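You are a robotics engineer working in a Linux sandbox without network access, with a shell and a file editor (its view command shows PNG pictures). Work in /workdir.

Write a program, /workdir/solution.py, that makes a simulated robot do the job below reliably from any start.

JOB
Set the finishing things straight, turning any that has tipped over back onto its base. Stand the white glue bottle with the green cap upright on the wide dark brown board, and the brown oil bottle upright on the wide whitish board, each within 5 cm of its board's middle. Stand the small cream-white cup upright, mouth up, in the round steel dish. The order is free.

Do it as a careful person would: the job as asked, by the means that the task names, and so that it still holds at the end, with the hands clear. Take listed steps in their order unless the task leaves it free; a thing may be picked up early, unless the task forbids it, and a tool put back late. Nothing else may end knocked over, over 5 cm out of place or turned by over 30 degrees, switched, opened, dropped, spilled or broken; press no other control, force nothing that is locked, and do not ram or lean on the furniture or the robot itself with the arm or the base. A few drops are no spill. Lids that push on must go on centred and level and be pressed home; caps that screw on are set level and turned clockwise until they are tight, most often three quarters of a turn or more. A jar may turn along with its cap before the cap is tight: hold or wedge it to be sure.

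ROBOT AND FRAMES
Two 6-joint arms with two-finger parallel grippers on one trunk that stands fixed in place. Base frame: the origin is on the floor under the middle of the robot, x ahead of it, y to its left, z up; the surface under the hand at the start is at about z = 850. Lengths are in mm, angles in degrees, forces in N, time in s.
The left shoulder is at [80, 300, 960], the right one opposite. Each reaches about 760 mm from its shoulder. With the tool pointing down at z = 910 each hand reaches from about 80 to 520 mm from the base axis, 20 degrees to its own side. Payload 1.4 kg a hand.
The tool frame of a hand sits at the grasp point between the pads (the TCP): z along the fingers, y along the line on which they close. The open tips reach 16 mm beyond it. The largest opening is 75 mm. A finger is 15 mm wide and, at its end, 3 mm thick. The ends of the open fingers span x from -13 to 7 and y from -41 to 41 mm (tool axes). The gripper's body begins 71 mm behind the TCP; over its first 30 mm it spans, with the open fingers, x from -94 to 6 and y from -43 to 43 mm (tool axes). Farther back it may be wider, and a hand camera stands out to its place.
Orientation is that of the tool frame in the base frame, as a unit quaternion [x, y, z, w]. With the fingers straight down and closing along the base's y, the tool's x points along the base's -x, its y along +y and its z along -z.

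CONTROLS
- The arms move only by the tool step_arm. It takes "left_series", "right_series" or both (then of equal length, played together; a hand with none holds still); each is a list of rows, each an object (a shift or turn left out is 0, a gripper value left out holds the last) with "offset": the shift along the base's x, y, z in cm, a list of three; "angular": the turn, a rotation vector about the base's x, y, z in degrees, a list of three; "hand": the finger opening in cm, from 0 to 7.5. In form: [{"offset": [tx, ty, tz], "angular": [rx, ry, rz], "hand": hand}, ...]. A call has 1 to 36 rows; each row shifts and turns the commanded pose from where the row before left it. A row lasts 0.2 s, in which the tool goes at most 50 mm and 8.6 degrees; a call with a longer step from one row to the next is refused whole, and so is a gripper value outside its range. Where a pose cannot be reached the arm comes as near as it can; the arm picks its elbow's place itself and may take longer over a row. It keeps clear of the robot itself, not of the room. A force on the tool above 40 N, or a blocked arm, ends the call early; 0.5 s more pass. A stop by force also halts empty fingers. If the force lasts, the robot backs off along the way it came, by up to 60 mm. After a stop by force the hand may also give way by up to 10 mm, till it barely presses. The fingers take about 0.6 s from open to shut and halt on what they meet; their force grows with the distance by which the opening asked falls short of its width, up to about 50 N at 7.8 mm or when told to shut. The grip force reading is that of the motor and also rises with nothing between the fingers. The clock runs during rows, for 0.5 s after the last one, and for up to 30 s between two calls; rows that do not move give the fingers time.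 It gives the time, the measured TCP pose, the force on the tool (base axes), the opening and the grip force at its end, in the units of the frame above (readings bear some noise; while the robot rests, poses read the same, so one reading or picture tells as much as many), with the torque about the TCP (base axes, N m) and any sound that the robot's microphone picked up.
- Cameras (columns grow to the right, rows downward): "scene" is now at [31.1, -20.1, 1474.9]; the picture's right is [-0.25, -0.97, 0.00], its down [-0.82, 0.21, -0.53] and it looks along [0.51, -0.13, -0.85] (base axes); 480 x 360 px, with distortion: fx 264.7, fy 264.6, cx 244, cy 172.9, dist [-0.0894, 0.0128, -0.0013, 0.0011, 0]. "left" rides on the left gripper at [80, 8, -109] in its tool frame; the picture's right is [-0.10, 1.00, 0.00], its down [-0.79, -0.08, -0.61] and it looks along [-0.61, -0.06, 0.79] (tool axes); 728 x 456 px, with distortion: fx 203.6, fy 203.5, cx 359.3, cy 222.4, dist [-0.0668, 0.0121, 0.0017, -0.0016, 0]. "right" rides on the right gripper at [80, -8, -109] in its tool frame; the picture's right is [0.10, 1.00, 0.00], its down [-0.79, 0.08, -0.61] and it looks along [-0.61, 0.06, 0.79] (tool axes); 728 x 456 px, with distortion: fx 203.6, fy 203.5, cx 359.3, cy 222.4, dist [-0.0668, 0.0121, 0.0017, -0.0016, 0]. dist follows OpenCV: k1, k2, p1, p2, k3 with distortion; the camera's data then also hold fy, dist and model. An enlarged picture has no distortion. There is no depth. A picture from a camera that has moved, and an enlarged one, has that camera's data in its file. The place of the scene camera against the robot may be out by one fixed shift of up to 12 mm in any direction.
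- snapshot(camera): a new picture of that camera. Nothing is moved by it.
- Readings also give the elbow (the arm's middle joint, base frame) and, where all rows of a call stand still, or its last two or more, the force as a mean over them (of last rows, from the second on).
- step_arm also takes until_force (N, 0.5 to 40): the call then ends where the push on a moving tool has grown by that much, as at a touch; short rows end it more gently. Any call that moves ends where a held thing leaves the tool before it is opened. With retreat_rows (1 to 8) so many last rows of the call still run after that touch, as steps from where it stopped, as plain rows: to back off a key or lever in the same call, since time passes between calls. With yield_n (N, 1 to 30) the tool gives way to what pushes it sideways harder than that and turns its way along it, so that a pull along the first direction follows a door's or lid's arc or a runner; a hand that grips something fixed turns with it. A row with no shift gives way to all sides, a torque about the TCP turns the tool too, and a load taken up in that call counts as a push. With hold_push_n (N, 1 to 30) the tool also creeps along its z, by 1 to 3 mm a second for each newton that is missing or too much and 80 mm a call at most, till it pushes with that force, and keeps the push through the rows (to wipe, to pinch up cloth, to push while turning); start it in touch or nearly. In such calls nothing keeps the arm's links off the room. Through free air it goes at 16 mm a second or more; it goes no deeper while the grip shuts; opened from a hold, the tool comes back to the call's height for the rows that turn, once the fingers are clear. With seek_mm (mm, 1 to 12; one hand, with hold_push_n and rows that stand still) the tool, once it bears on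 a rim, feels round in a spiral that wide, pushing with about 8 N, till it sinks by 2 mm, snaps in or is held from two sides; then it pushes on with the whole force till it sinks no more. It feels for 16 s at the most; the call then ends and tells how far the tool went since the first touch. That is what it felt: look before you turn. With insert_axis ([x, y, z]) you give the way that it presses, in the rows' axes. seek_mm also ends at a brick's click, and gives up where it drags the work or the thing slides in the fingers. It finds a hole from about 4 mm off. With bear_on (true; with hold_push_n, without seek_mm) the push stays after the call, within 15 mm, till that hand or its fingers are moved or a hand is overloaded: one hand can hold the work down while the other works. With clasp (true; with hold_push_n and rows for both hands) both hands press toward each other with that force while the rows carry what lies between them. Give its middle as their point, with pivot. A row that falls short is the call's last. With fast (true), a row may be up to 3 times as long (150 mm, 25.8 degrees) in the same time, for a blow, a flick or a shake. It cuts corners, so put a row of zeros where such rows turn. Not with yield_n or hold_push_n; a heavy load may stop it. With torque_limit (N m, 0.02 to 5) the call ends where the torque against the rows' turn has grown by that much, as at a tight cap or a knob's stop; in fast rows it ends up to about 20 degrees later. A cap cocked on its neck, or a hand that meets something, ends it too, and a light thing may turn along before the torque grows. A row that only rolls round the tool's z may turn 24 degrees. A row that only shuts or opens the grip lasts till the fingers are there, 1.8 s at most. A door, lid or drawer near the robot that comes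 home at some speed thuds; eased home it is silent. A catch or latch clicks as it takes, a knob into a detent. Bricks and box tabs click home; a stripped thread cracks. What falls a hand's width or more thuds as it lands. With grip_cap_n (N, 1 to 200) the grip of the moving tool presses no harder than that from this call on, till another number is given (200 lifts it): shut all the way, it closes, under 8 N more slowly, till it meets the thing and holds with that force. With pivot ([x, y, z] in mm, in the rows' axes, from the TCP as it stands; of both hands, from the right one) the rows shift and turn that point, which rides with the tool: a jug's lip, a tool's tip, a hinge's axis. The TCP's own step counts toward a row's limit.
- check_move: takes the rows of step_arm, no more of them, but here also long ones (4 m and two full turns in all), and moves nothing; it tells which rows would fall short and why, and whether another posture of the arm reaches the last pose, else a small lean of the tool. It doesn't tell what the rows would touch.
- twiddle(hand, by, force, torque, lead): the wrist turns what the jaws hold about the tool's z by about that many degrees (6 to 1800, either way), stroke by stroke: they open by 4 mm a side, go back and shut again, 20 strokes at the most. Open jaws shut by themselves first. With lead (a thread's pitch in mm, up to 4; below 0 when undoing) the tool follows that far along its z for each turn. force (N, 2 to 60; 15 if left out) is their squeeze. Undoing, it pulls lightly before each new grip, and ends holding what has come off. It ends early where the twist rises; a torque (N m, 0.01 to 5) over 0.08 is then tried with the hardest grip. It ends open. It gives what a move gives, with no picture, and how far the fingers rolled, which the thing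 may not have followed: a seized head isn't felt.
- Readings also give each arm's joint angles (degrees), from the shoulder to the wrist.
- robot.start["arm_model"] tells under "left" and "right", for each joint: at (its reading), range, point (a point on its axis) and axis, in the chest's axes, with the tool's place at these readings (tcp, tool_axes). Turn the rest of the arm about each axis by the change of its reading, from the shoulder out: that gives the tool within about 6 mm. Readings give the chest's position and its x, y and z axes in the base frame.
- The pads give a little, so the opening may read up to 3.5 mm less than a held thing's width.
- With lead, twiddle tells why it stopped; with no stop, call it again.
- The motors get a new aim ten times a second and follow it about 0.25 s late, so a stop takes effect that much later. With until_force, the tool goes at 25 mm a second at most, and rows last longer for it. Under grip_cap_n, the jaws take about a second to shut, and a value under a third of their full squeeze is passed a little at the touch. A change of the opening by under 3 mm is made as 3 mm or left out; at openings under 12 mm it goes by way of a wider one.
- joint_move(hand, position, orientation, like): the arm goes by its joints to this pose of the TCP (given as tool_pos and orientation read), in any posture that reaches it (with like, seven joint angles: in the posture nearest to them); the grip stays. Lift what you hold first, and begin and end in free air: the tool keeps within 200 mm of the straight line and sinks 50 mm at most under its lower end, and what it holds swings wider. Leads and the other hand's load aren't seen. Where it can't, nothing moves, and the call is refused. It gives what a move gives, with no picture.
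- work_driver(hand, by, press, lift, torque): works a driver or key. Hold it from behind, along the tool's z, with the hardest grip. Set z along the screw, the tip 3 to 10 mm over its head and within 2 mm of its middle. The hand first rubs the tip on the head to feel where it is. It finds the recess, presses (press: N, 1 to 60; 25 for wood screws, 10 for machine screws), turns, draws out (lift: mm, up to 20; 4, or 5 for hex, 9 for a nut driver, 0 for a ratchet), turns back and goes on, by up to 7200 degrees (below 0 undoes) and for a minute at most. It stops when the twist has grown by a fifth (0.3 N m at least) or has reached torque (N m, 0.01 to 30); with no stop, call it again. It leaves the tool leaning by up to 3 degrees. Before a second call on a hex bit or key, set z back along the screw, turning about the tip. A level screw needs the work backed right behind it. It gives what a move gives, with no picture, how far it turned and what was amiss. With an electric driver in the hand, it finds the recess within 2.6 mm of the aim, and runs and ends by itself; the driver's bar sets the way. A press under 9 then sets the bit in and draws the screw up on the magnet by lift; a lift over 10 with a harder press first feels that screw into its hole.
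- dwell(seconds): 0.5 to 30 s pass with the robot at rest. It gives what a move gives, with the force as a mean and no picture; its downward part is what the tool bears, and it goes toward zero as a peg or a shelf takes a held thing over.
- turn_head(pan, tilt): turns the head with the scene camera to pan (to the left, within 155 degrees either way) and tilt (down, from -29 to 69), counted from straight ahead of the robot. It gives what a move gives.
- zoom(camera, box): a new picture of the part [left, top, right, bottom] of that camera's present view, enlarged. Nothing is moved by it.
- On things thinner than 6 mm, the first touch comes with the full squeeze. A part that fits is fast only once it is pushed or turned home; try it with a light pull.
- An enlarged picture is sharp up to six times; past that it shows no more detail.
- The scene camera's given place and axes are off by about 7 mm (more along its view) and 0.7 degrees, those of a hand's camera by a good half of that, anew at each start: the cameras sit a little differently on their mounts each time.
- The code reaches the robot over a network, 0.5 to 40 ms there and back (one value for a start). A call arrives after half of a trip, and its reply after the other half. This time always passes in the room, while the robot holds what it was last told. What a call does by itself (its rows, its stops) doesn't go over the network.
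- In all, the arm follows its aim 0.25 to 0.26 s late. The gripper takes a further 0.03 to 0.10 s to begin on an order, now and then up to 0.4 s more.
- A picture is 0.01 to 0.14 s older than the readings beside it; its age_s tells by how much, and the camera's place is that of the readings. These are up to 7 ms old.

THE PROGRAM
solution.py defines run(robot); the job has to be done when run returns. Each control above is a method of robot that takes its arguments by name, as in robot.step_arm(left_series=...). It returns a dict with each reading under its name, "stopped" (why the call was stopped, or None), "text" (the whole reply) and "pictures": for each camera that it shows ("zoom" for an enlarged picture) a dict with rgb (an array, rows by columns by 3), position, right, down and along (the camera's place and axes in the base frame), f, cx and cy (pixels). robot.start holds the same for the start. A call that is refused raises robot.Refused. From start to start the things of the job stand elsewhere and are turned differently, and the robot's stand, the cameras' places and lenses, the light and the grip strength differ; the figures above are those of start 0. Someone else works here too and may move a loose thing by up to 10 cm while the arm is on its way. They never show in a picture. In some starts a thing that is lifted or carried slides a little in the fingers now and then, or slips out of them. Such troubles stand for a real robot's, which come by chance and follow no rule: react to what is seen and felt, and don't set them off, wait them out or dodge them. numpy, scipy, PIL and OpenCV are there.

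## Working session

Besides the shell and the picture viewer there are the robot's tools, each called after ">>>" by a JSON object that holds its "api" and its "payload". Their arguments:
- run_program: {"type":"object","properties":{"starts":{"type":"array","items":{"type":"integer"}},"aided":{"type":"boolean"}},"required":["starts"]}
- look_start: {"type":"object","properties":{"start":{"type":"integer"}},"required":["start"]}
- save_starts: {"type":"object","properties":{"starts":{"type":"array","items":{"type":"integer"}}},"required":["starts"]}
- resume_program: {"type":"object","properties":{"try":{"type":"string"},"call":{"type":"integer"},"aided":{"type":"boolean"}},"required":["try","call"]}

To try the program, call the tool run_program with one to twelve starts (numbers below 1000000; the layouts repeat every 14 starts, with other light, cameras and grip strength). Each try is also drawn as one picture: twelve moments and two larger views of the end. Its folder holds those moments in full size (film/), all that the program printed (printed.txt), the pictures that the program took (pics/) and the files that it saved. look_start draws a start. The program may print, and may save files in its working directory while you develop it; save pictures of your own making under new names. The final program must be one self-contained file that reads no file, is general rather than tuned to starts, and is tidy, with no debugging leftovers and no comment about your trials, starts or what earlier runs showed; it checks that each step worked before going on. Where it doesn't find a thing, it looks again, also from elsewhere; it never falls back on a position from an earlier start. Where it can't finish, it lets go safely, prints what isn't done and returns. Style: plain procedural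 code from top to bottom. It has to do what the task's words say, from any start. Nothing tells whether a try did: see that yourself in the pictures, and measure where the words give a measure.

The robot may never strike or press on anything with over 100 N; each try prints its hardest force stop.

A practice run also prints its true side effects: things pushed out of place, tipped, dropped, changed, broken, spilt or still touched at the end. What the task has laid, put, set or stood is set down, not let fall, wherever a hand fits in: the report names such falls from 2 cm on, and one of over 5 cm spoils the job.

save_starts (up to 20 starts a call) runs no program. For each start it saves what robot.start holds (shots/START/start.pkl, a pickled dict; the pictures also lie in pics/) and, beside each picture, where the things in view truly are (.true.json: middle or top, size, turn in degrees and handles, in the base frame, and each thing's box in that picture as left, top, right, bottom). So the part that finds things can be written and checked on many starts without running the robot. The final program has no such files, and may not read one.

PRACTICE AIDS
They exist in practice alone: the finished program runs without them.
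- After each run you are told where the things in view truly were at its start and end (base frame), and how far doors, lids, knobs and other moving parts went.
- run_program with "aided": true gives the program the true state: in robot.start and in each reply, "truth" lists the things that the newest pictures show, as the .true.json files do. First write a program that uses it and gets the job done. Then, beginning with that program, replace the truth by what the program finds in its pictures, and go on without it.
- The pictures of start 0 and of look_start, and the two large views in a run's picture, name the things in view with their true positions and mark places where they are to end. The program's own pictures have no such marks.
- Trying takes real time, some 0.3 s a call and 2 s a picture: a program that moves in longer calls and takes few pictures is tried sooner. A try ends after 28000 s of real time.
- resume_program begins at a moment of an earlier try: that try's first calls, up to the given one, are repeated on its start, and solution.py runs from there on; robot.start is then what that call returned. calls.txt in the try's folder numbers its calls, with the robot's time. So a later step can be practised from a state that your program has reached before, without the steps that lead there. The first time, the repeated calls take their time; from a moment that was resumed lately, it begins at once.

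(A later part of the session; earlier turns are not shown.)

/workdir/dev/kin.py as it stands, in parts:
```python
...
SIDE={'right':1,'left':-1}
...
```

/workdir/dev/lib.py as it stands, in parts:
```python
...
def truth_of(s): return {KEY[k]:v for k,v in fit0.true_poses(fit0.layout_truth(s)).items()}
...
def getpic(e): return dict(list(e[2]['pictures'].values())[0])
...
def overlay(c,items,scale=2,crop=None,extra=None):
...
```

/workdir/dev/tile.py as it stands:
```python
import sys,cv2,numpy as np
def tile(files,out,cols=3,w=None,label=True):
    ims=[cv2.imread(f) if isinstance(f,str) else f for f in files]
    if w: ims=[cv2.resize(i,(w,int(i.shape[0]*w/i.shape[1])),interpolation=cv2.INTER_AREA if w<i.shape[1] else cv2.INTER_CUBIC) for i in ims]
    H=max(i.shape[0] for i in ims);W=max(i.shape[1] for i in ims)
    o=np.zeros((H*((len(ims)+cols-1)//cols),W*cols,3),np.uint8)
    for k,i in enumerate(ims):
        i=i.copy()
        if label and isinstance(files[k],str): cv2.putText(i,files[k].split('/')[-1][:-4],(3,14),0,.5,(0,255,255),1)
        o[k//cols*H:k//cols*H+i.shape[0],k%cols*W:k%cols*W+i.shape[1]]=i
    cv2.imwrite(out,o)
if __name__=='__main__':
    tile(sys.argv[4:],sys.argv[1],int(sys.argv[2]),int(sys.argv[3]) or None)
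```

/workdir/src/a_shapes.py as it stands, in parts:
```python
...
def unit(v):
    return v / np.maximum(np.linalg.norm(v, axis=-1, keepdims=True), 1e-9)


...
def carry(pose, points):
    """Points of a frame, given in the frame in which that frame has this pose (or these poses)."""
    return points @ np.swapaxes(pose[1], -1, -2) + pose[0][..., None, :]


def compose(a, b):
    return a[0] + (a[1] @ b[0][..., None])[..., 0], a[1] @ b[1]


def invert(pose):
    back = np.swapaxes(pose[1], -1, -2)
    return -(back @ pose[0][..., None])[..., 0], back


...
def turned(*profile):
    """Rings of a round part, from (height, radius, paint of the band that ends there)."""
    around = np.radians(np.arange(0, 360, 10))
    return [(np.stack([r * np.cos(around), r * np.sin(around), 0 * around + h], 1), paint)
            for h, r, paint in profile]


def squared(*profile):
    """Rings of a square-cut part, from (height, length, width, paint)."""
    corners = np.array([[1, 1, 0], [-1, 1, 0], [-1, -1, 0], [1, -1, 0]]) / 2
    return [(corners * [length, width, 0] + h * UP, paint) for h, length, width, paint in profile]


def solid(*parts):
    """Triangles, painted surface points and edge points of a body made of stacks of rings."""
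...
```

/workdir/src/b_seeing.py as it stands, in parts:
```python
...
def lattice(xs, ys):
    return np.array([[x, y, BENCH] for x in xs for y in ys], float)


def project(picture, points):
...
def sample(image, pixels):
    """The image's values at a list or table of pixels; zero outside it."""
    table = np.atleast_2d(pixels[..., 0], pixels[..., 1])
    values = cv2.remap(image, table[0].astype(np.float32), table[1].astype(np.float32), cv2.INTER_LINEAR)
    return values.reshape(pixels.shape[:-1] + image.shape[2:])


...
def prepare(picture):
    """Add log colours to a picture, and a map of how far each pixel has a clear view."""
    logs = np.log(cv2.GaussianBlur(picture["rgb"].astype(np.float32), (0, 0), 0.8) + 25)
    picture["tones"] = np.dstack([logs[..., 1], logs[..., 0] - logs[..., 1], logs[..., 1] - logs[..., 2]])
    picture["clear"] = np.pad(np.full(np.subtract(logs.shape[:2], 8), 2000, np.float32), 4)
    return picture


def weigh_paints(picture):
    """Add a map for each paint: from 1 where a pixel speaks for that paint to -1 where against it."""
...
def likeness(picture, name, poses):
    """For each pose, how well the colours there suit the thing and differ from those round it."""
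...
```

View /workdir/dev/t.png

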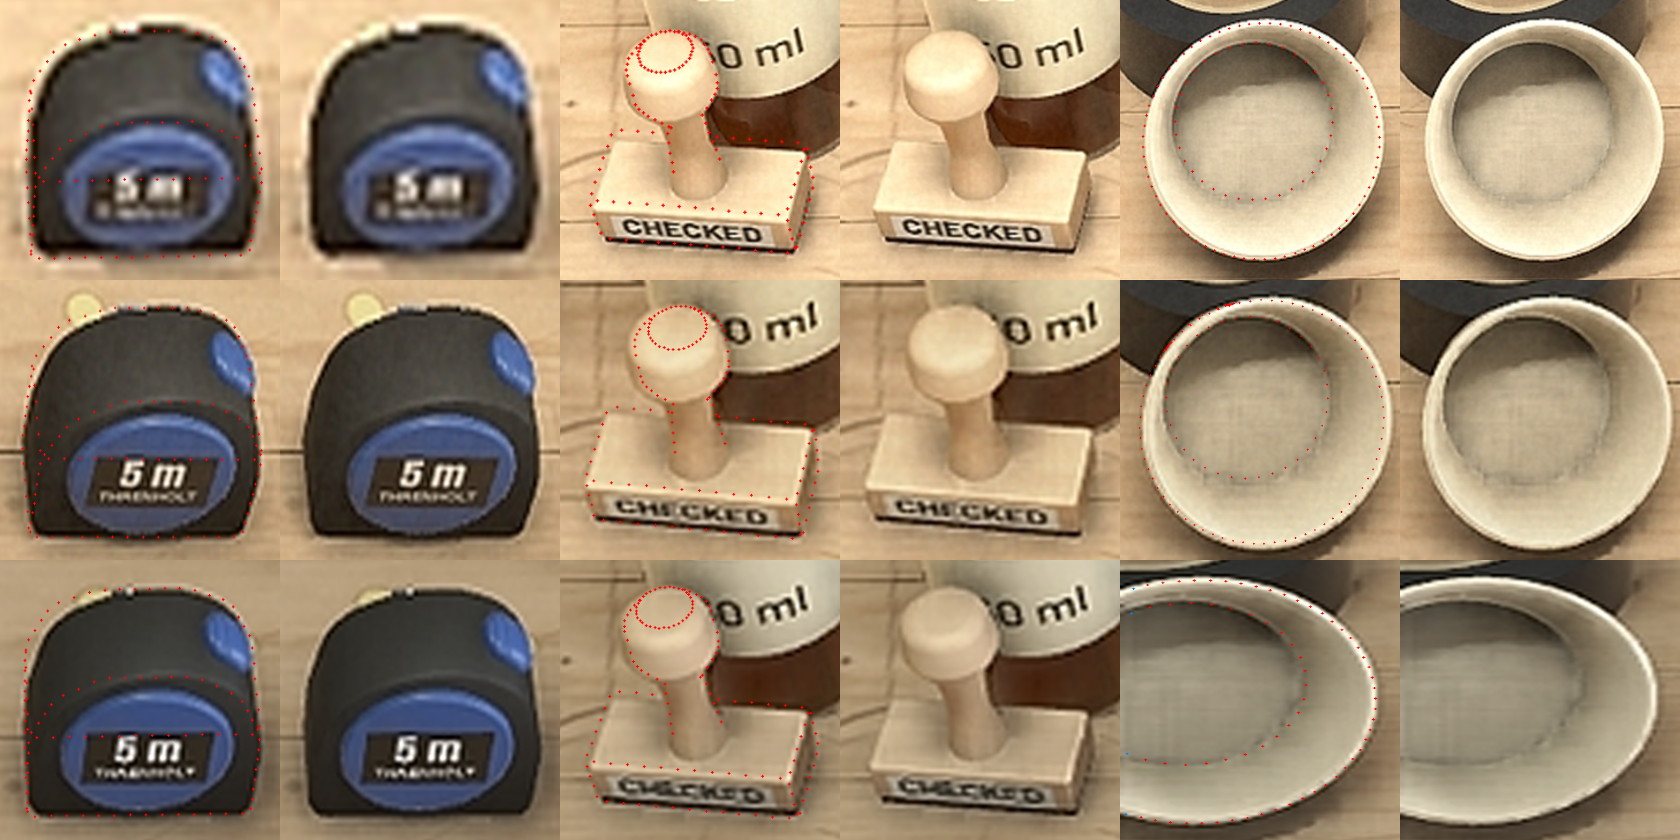

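```bash
cd /workdir && cat > dev/p3.py <<'E'
from lib import *
OFF={0:[22,3,0],3:[13,7,0],7:[10,12,0],14:[16,-1,0],15:[14,1,0],16:[10,2,0],20:[4,8,0],24:[9,3,0]}
def data(n,tags):
    D=[]
    for s in OFF:
        L=pickle.load(open(glob.glob(f'runs/00[34]_start{s}/log.pkl')[0],'rb'));T=truth_of(s)
        c=[getpic(e) for t in tags for e in L if e[0]==t][0];prepare(c)
        off=np.array(OFF[s])*(0.9 if n=='stamp' else .8)
        pose=max((fit(c,SHAPES[n],(T[n][0]+off+[dx,dy,0],T[n][1]),(5,5,3),(2,2,2),(3,2,1.5,1,1)) for dx in(-3,3) for dy in(-3,3)),key=lambda r:r[1])[0]
        D.append((c,pose))
    return D
def stamp(v): return solid(squared((0,0,0,'print'),(0,v[0],v[1],'print'),(v[2],v[0],v[1],'print'),(v[2],0,0,'beech')),turned((v[2],v[3],'beech'),(36,v[4],'beech'),(v[5]-3,v[9],'beech'),(v[5],v[6],'beech'),(v[7],v[6],'beech'),(v[7]+4,v[6]-3,'beech'),(v[8],5,'beech'),(v[8],0,'beech')))
def cup(v): return solid(turned((0,0,'cream'),(0,36,'cream'),(46,v[0],'cream'),(v[1],v[2],'cream'),(v[1],0,'cream')))
n,f,v,tags=(('stamp',stamp,[60,25,18,7.5,6,62,12,71,78,8],['oil bottle','L0_50']),('cup',cup,[44.8,4.5,31.5],['oil dish','R-22_56']))[int(sys.argv[1])]
D=data(n,tags);v=np.array(v,float)
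def ev(v):
    sh=f(v);return np.mean([fit(c,sh,p,(5,5,3),(2,2,2),(1.5,1,1))[1] for c,p in D])
best=ev(v);print(best)
for st in (1.5,.7,.7):
    for i in range(len(v)):
        for d in(st,-st):
            w=v.copy();w[i]+=d;e=ev(w)
            if e>best: best,v=e,w;break
    print(st,best,v)
E
export OMP_NUM_THREADS=1 OPENBLAS_NUM_THREADS=1; (python dev/p3.py 0 > dev/o1 2>&1 & python dev/p3.py 1 > dev/o2 2>&1; wait); cat dev/o1 dev/o2
cat > dev/p4.py <<'E'
from lib import *
OFF={0:[22,3,0],3:[13,7,0],7:[10,12,0],14:[16,-1,0],15:[14,1,0],16:[10,2,0],20:[4,8,0],24:[9,3,0]}
np.set_printoptions(precision=2)
for s in OFF:
    L=pickle.load(open(glob.glob(f'runs/00[34]_start{s}/log.pkl')[0],'rb'));T=truth_of(s)
    c=[getpic(e) for e in L if e[0]=='wide'][0];prepare(c);weigh_paints(c)
    bench=np.median(sample(c['tones'],project(c,lattice(range(380,800,8),range(-500,500,8)))),0)
    for n in('tape measure',):
        pose,e=fit(c,SHAPES[n],(T[n][0]+OFF[s],T[n][1]),(5,5,1),(1,1,3),(3,2,1.5,1,1))
        X=carry(pose,SHAPES[n]['skin']);v=(unit(c['position']-X)*(SHAPES[n]['normals']@pose[1].T)).sum(1)>.2
        col=sample(c['tones'],project(c,X[v]))-bench
        print(s,n,round(e,2),likeness(c,n,(pose[0][None],pose[1][None])),np.percentile(col,[16,50,84],axis=0).T.tolist().__repr__()[:0],np.percentile(col,[16,50,84],axis=0).T.ravel())
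E
python dev/p4.py
```

```text
0.4251494242657825
1.5 0.5591890366190222 [61.5 26.5 16.5  9.   6.  60.5 13.5 71.  76.5  9.5]
0.7 0.5856164672350057 [62.2 27.2 16.5  9.7  6.  60.5 13.5 71.  77.2  9.5]
0.7 0.6026688615946163 [62.2 27.9 15.8  9.7  6.  61.2 13.5 71.  77.9  9.5]
0.5541797636321517
1.5 0.5649373493782025 [44.8  3.  33. ]
0.7 0.571060095021098 [44.8  2.3 33.7]
0.7 0.5776758987206909 [44.8  2.3 34.4]
0 tape measure 0.6 [0.36]  [-0.87 -0.68 -0.5  -0.2  -0.11 -0.05 -0.39 -0.17 -0.09]
3 tape measure 0.61 [0.34]  [-0.95 -0.71 -0.52 -0.19 -0.11 -0.03 -0.41 -0.19 -0.07]
7 tape measure 0.51 [0.36]  [-0.84 -0.66 -0.48 -0.21 -0.12 -0.05 -0.42 -0.22 -0.07]
14 tape measure 0.63 [0.37]  [-0.91 -0.7  -0.51 -0.2  -0.11 -0.05 -0.37 -0.18 -0.08]
15 tape measure 0.7 [0.33]  [-0.93 -0.72 -0.5  -0.21 -0.12 -0.04 -0.4  -0.2  -0.07]
16 tape measure 0.62 [0.35]  [-0.9  -0.67 -0.48 -0.21 -0.12 -0.05 -0.42 -0.21 -0.07]
20 tape measure 0.56 [0.27]  [-0.95 -0.74 -0.49 -0.18 -0.1  -0.04 -0.38 -0.18 -0.06]
24 tape measure 0.53 [0.38]  [-0.82 -0.63 -0.4  -0.21 -0.12 -0.06 -0.41 -0.22 -0.09]
```

```bash
cd /workdir && rm -f dev/t.png && cat > dev/p5.py <<'E'
from lib import *
L=pickle.load(open('runs/003_start3/log.pkl','rb'))
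ims=[]
for tag,h in (('o2','left'),('op2','left'),('c2','right'),('g2','right')):
    e=[e for e in L if e[0]==tag][0];c=getpic(e);r=e[1]
    tool=np.array(r[h+'_tool_pos']),Rotation.from_quat(r[h+'_orientation']).as_matrix()
    w=r[h+'_opening']/2
    near=[(7,w,14),(6.5,w,-10),(6.5,w,-35),(6.5,w,-62),(6.5,w+3.5,14),(6.5,w+7,-14),(6.5,w+23.5,-51),(6.5,w+24.5,-62),(-1.6,w,14),(-12,w,4),(-33,w,-25),(-48,w,-48),(-75,w,-70)]
    P=np.array([(x,s*y,z) for x,y,z in near for s in(1,-1)])
    ims.append(overlay(c,[],2,crop=[160,90,560,400],extra=carry(tool,P)))
tile(ims,'dev/t.png',2)
E
python dev/p5.py
```

```text
(no output)
```

View /workdir/dev/t.png

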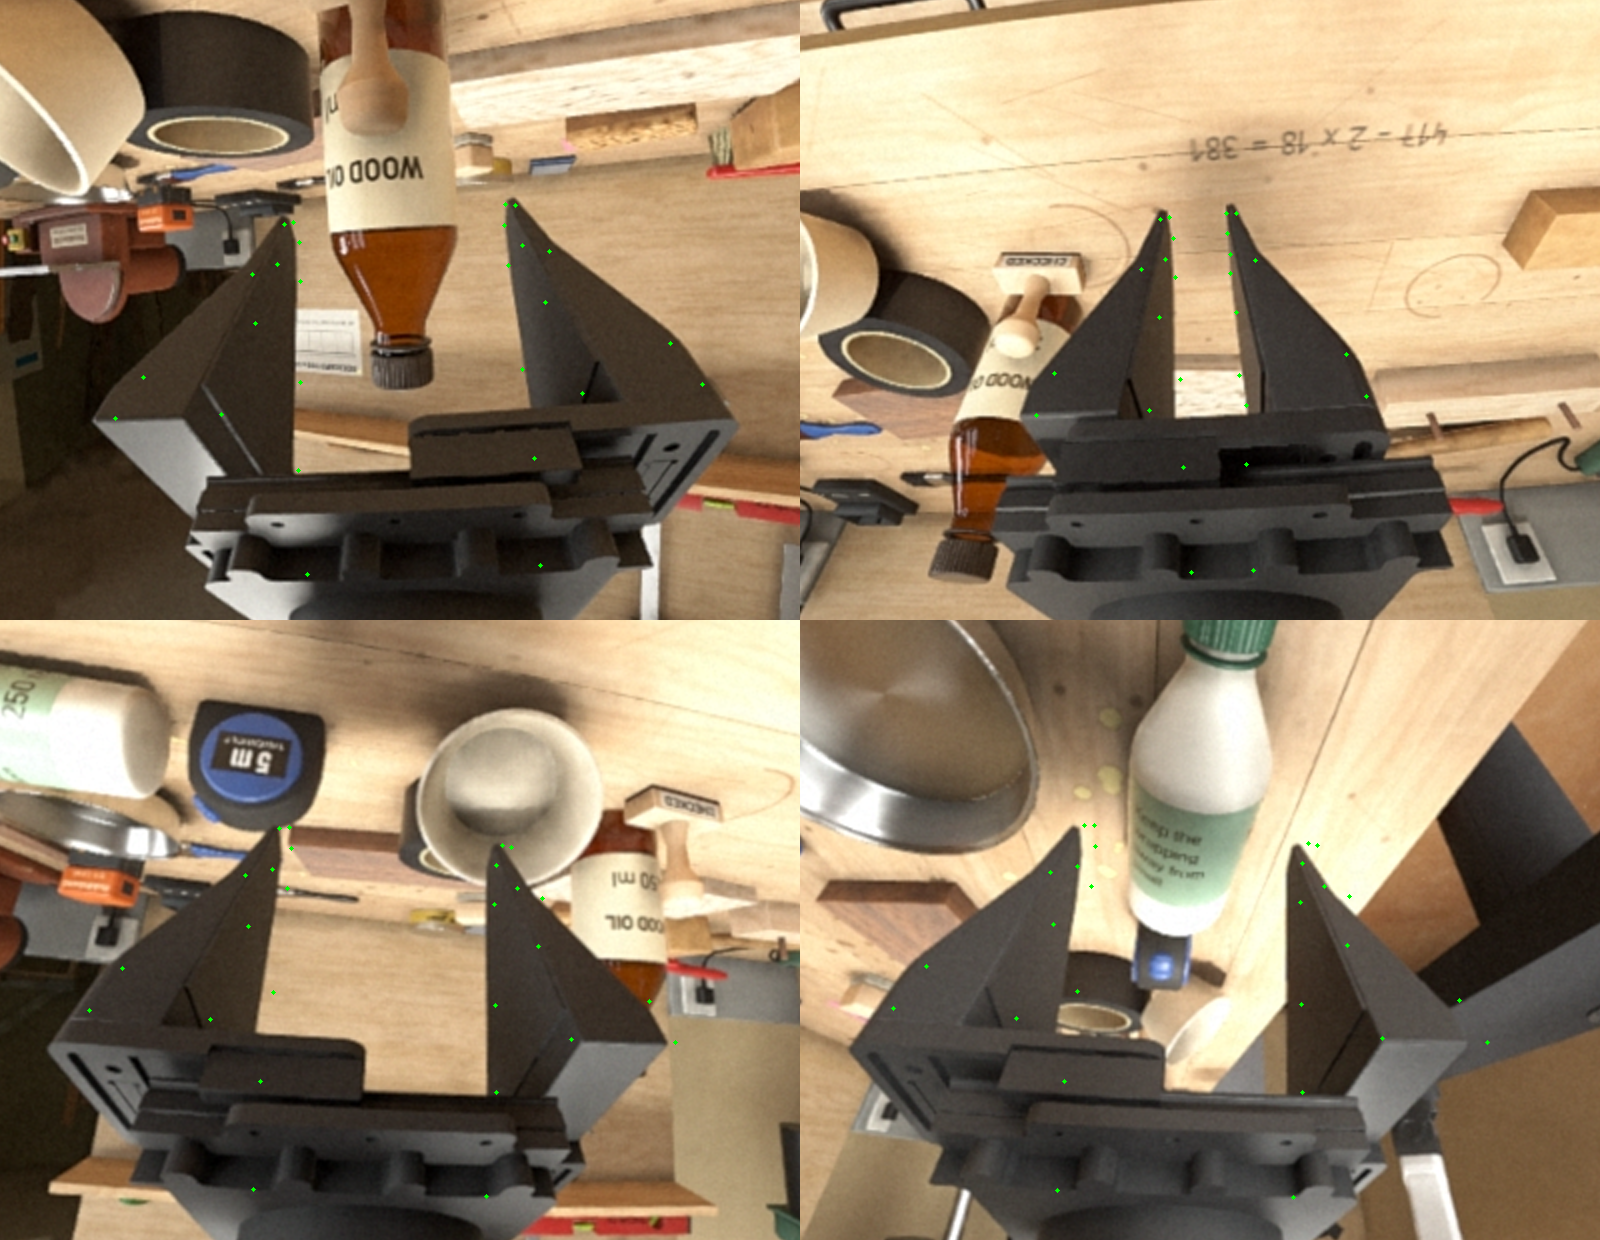

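```bash
cd /workdir && cat > dev/p6.py <<'E'
from lib import *
def finger(sign,opening,V):
    rings=[]
    for z,far,near,thick in V:
        inner,outer=sign*opening/2,sign*(opening/2+thick)
        lo,hi=sorted([inner,outer])
        rings.append((np.array([[near,hi,z],[far,hi,z],[far,lo,z],[near,lo,z]],float),'black'))
    return rings
def hand(opening,V): return solid(finger(1,opening,V),finger(-1,opening,V))
D=[]
for s in (0,1,2,3,4,5,6,7,8,9,10,12,14,15,16,17,18,19):
    r=pickle.load(open(f'shots/{s}/start.pkl','rb'))
    for h in SIDE: D.append((s,h,prepare(dict(r['pictures'][h])),(np.array(r[h+'_tool_pos']),Rotation.from_quat(r[h+'_orientation']).as_matrix())))
V=np.array([(-60,-57,6.5,24.5),(-51,-50,6.5,23.5),(-14,-25,6.5,7),(4,-12,6.5,4.2),(14,-1.6,6.5,3),(15,3,5,1)],float)
def cal(sh,c,t):
    return max((fit(c,sh,(t[0]+t[1]@[0,dy,0],t[1]),4,.4,(5,4,3,2,1.5,1,1)) for dy in(-4,4)),key=lambda r:r[1])
sh=hand(75,V)
for it in range(3):
    F=[cal(sh,c,t) for s,h,c,t in D]
    off=np.array([(f[0][0]-d[3][0])@d[3][1] for f,d in zip(F,D)]);print('mean',off.mean(0),'std',off.std(0),'score',np.mean([f[1] for f in F]),np.min([f[1] for f in F]))
    def ev(V):
        sh=hand(75,V);return np.mean([fit(d[2],sh,f[0],4,.4,(1,1))[1] for f,d in zip(F[::2],D[::2])])
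    best=ev(V)
    for i,j in np.ndindex(V.shape):
        if (i,j) in((0,0),(5,0),(4,0)): continue
        for d in(1,-1):
            W=V.copy();W[i,j]+=d*(1.5,.7,.4)[it];e=ev(W)
            if e>best+.002: best,V=e,W;break
    print(best,V.tolist());sh=hand(75,V)
F=[cal(sh,c,t) for s,h,c,t in D]
off=np.array([(f[0][0]-d[3][0])@d[3][1] for f,d in zip(F,D)]);print('mean',off.mean(0),'std',off.std(0))
for s in (0,3,7):
    L=pickle.load(open(f'runs/003_start{s}/log.pkl','rb'))
    for e in L:
        h=list(e[2]['pictures'])[0]
        if h in SIDE and e[1][h+'_opening']>70:
            r=e[1];t=(np.array(r[h+'_tool_pos']),Rotation.from_quat(r[h+'_orientation']).as_matrix());f=cal(sh,prepare(getpic(e)),t)
            print(s,e[0],(f[0][0]-t[0])@t[1],round(f[1],2),end=' | ')
    print()
E
export OMP_NUM_THREADS=1 OPENBLAS_NUM_THREADS=1; time python dev/p6.py
```

```text
mean [ 0.7 -0.3  0.7] std [2.2 2.5 3. ] score 0.4829148267371971 0.1833687034632648
0.497408175073685 [[-60.0, -57.0, 8.0, 24.5], [-51.0, -50.0, 6.5, 23.5], [-14.0, -25.0, 8.0, 5.5], [5.5, -12.0, 6.5, 4.2], [14.0, -1.6, 6.5, 3.0], [15.0, 3.0, 5.0, 1.0]]
mean [ 0.8 -0.2  0.5] std [2.4 2.5 3.3] score 0.5074052745752736 0.2732796396732033
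0.5124868290895237 [[-60.0, -57.0, 8.0, 24.5], [-51.0, -50.0, 6.5, 22.8], [-14.0, -25.0, 8.7, 5.5], [5.5, -12.0, 6.5, 4.2], [14.0, -1.6, 6.5, 3.0], [15.0, 3.0, 5.0, 1.0]]
mean [ 0.6 -0.2  0.7] std [2.4 2.5 3.3] score 0.518035765709234 0.28095130117915673
0.519236846896094 [[-60.0, -57.0, 8.0, 24.5], [-50.6, -50.0, 6.5, 22.8], [-14.0, -25.0, 8.7, 5.5], [5.5, -12.0, 6.5, 4.2], [14.0, -1.6, 6.5, 3.0], [15.0, 3.0, 5.0, 1.0]]
mean [ 0.6 -0.2  0.6] std [2.4 2.5 3.3]
0 g1 [-0.7 -3.4  4.1] 0.42 | 0 g2 [-0.6 -3.3  4.2] 0.43 | 0 g3 [-0.3 -1.5  4. ] 0.42 | 0 d1 [-0.3 -1.6  4.2] 0.48 | 0 w1 [ 0.2 -2.   4.6] 0.53 | 0 c1 [-0.8 -2.2  4.7] 0.53 | 0 c2 [-0.2 -1.9  4.3] 0.49 | 0 c3 [-0.4 -2.1  3.8] 0.48 | 0 c4 [-0.3 -3.   4.3] 0.51 | 0 park [-0.1 -1.4  4.3] 0.59 | 0 o0 [-2.2  2.6 -0.6] 0.26 | 0 o1 [-3.4  2.3 -0.8] 0.26 | 0 o2 [-2.7  1.6  3.8] 0.28 | 0 o3 [-3.1  2.1  3. ] 0.27 | 0 a1 [-4.3  2.8 -2.2] 0.34 | 0 a2 [-3.3  1.7  3.3] 0.3 | 
3 g1 [0.7 1.6 4.3] 0.43 | 3 g2 [-0.8 -5.   0.2] 0.57 | 3 g3 [ 0.7 -3.3 -0.4] 0.54 | 3 d1 [ 0.3 -3.2 -0.8] 0.55 | 3 w1 [ 0.8 -3.8 -0.2] 0.6 | 3 c1 [ 0.  -3.7 -0.4] 0.59 | 3 c2 [ 0.8 -3.4 -0.7] 0.6 | 3 c3 [ 0.5 -3.3 -0.7] 0.55 | 3 c4 [-0.8 -4.3  0.2] 0.59 | 3 park [ 1.  -3.4 -0.3] 0.64 | 3 o0 [0.2 1.8 3.5] 0.35 | 3 o1 [ 1.4 -2.6  4.9] 0.36 | 3 o2 [ 4.1 -0.6 -1.1] 0.49 | 3 o3 [ 0.8 -2.7  4.3] 0.34 | 3 a1 [ 1.4 -2.2  3.1] 0.36 | 3 a2 [ 1.1 -2.6  4. ] 0.38 | 
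7 g1 [ 2.5 -1.8 -0. ] 0.61 | 7 g2 [-2.4 -1.6  0.5] 0.57 | 7 g3 [-0.4 -1.9 -0.3] 0.52 | 7 d1 [-0.2 -2.2 -0.5] 0.53 | 7 w1 [-1.  -1.8 -0.3] 0.58 | 7 c1 [-1.3 -1.2  0.4] 0.58 | 7 c2 [-0.4 -1.5  0.1] 0.55 | 7 c3 [-0.4 -1.7  0. ] 0.54 | 7 c4 [-2.  -1.6  0.1] 0.58 | 7 park [-0.1 -2.3  0.4] 0.6 | 7 o0 [0.1 2.7 0.1] 0.36 | 7 o1 [-0.2  2.3  0.3] 0.36 | 7 o2 [ 0.2  2.3 -0.1] 0.38 | 7 o3 [-0.3  2.7  0.6] 0.38 | 7 a1 [ 4.   1.2 -6.1] 0.57 | 7 a2 [ 0.3  2.5 -0.1] 0.38 | 
real	0m7.121s
user	0m6.845s
sys	0m0.252s
```

```bash
cd /workdir && rm -f dev/t.png && cat > dev/p7.py <<'E'
from lib import *
import itertools
src=open('dev/p6.py').read();exec(src[src.index('def finger'):src.index('def cal')])
sh=hand(75,V)
def cal(sh,c,t):
    return max((fit(c,sh,(t[0]+t[1]@d,t[1]),4,.4,(3,2,1.5,1,1)) for d in itertools.product((-5,0,5),repeat=3)),key=lambda r:r[1])
ims=[]
for s in (0,3,7):
    L=pickle.load(open(f'runs/003_start{s}/log.pkl','rb'))
    r=pickle.load(open(f'shots/{s}/start.pkl','rb'))
    for e in L:
        h=list(e[2]['pictures'])[0]
        if h in SIDE and e[1][h+'_opening']>70 and e[0] in('g1','g3','park','c2','o0','o2','a1','a2'):
            c0=r['pictures'][h];t0=(np.array(r[h+'_tool_pos']),Rotation.from_quat(r[h+'_orientation']).as_matrix())
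            cp=lambda c:(c['position'],np.transpose([c['right'],c['down'],c['along']]))
            c=prepare(getpic(e));t=compose(cp(c),compose(invert(cp(c0)),t0))
            f=cal(sh,c,t)
            print(s,e[0],(f[0][0]-t[0])@t[1],round(f[1],2),'rd',t[0]-e[1][h+'_tool_pos'])
            if e[0] in('park','a2'): ims.append(overlay(c,[(sh,f[0])],2,crop=[190,170,540,340]))
tile(ims,'dev/t.png',2)
E
python dev/p7.py
```

```text
0 g1 [-0.8 -1.8  4.9] 0.38 rd [ 1.4  0.1 -0.4]
0 g3 [-0.5 -1.8  4.7] 0.41 rd [-0.2  0.4 -0.5]
0 c2 [-0.5 -1.8  4.6] 0.48 rd [ 0.3 -0.  -0.8]
0 park [-0.5 -1.9  4.5] 0.57 rd [ 0.1  0.6 -0.7]
0 o0 [-6.4  1.2  1.7] 0.53 rd [ 0.7 -0.5  0.1]
0 o2 [-6.5  1.2  2.2] 0.53 rd [ 0.6 -0.4  0.7]
0 a1 [-6.7  1.2  2. ] 0.57 rd [ 0.8 -0.1  0.2]
0 a2 [-6.4  1.3  1. ] 0.58 rd [ 0.3  0.  -0.4]
3 g1 [ 0.4 -3.1  0.1] 0.59 rd [-2.   4.8 -0.3]
3 g3 [ 0.4 -3.1 -0.3] 0.52 rd [-0.4 -0.2 -0.2]
3 c2 [ 0.6 -3.1 -0.5] 0.6 rd [-0.2 -0.3 -0.3]
3 park [ 0.5 -3.1 -0.3] 0.6 rd [-0.6  0.2 -0.4]
3 o0 [ 5.4  0.  -2.1] 0.55 rd [ 0.8 -0.3  0.5]
3 o2 [ 5.7  0.1 -2.6] 0.55 rd [ 0.6 -0.6  0.7]
3 a1 [ 5.4 -0.  -2.2] 0.59 rd [ 0.6 -0.1  0.3]
3 a2 [ 5.6  0.  -3. ] 0.6 rd [ 0.2 -0.1 -0.1]
7 g1 [ 0.  -1.3  0.8] 0.56 rd [-2.5  1.7  0.2]
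7 g3 [ 0.1 -1.4  0.7] 0.5 rd [ 0.4 -0.4  0.5]
7 c2 [ 0.1 -1.3  0.9] 0.56 rd [-0.  -0.1  0.7]
7 park [-0.2 -1.3  1.7] 0.54 rd [-0.9 -0.5  0.4]
7 o0 [ 5.1  0.6 -5.5] 0.53 rd [0.5 0.1 0.3]
7 o2 [ 5.2  0.6 -5.3] 0.51 rd [ 0.5 -0.4  0.3]
7 a1 [ 5.   0.6 -5.5] 0.54 rd [0.5 0.6 0.7]
7 a2 [ 5.   0.5 -5.8] 0.56 rd [ 0.1 -0.1 -0.2]
```

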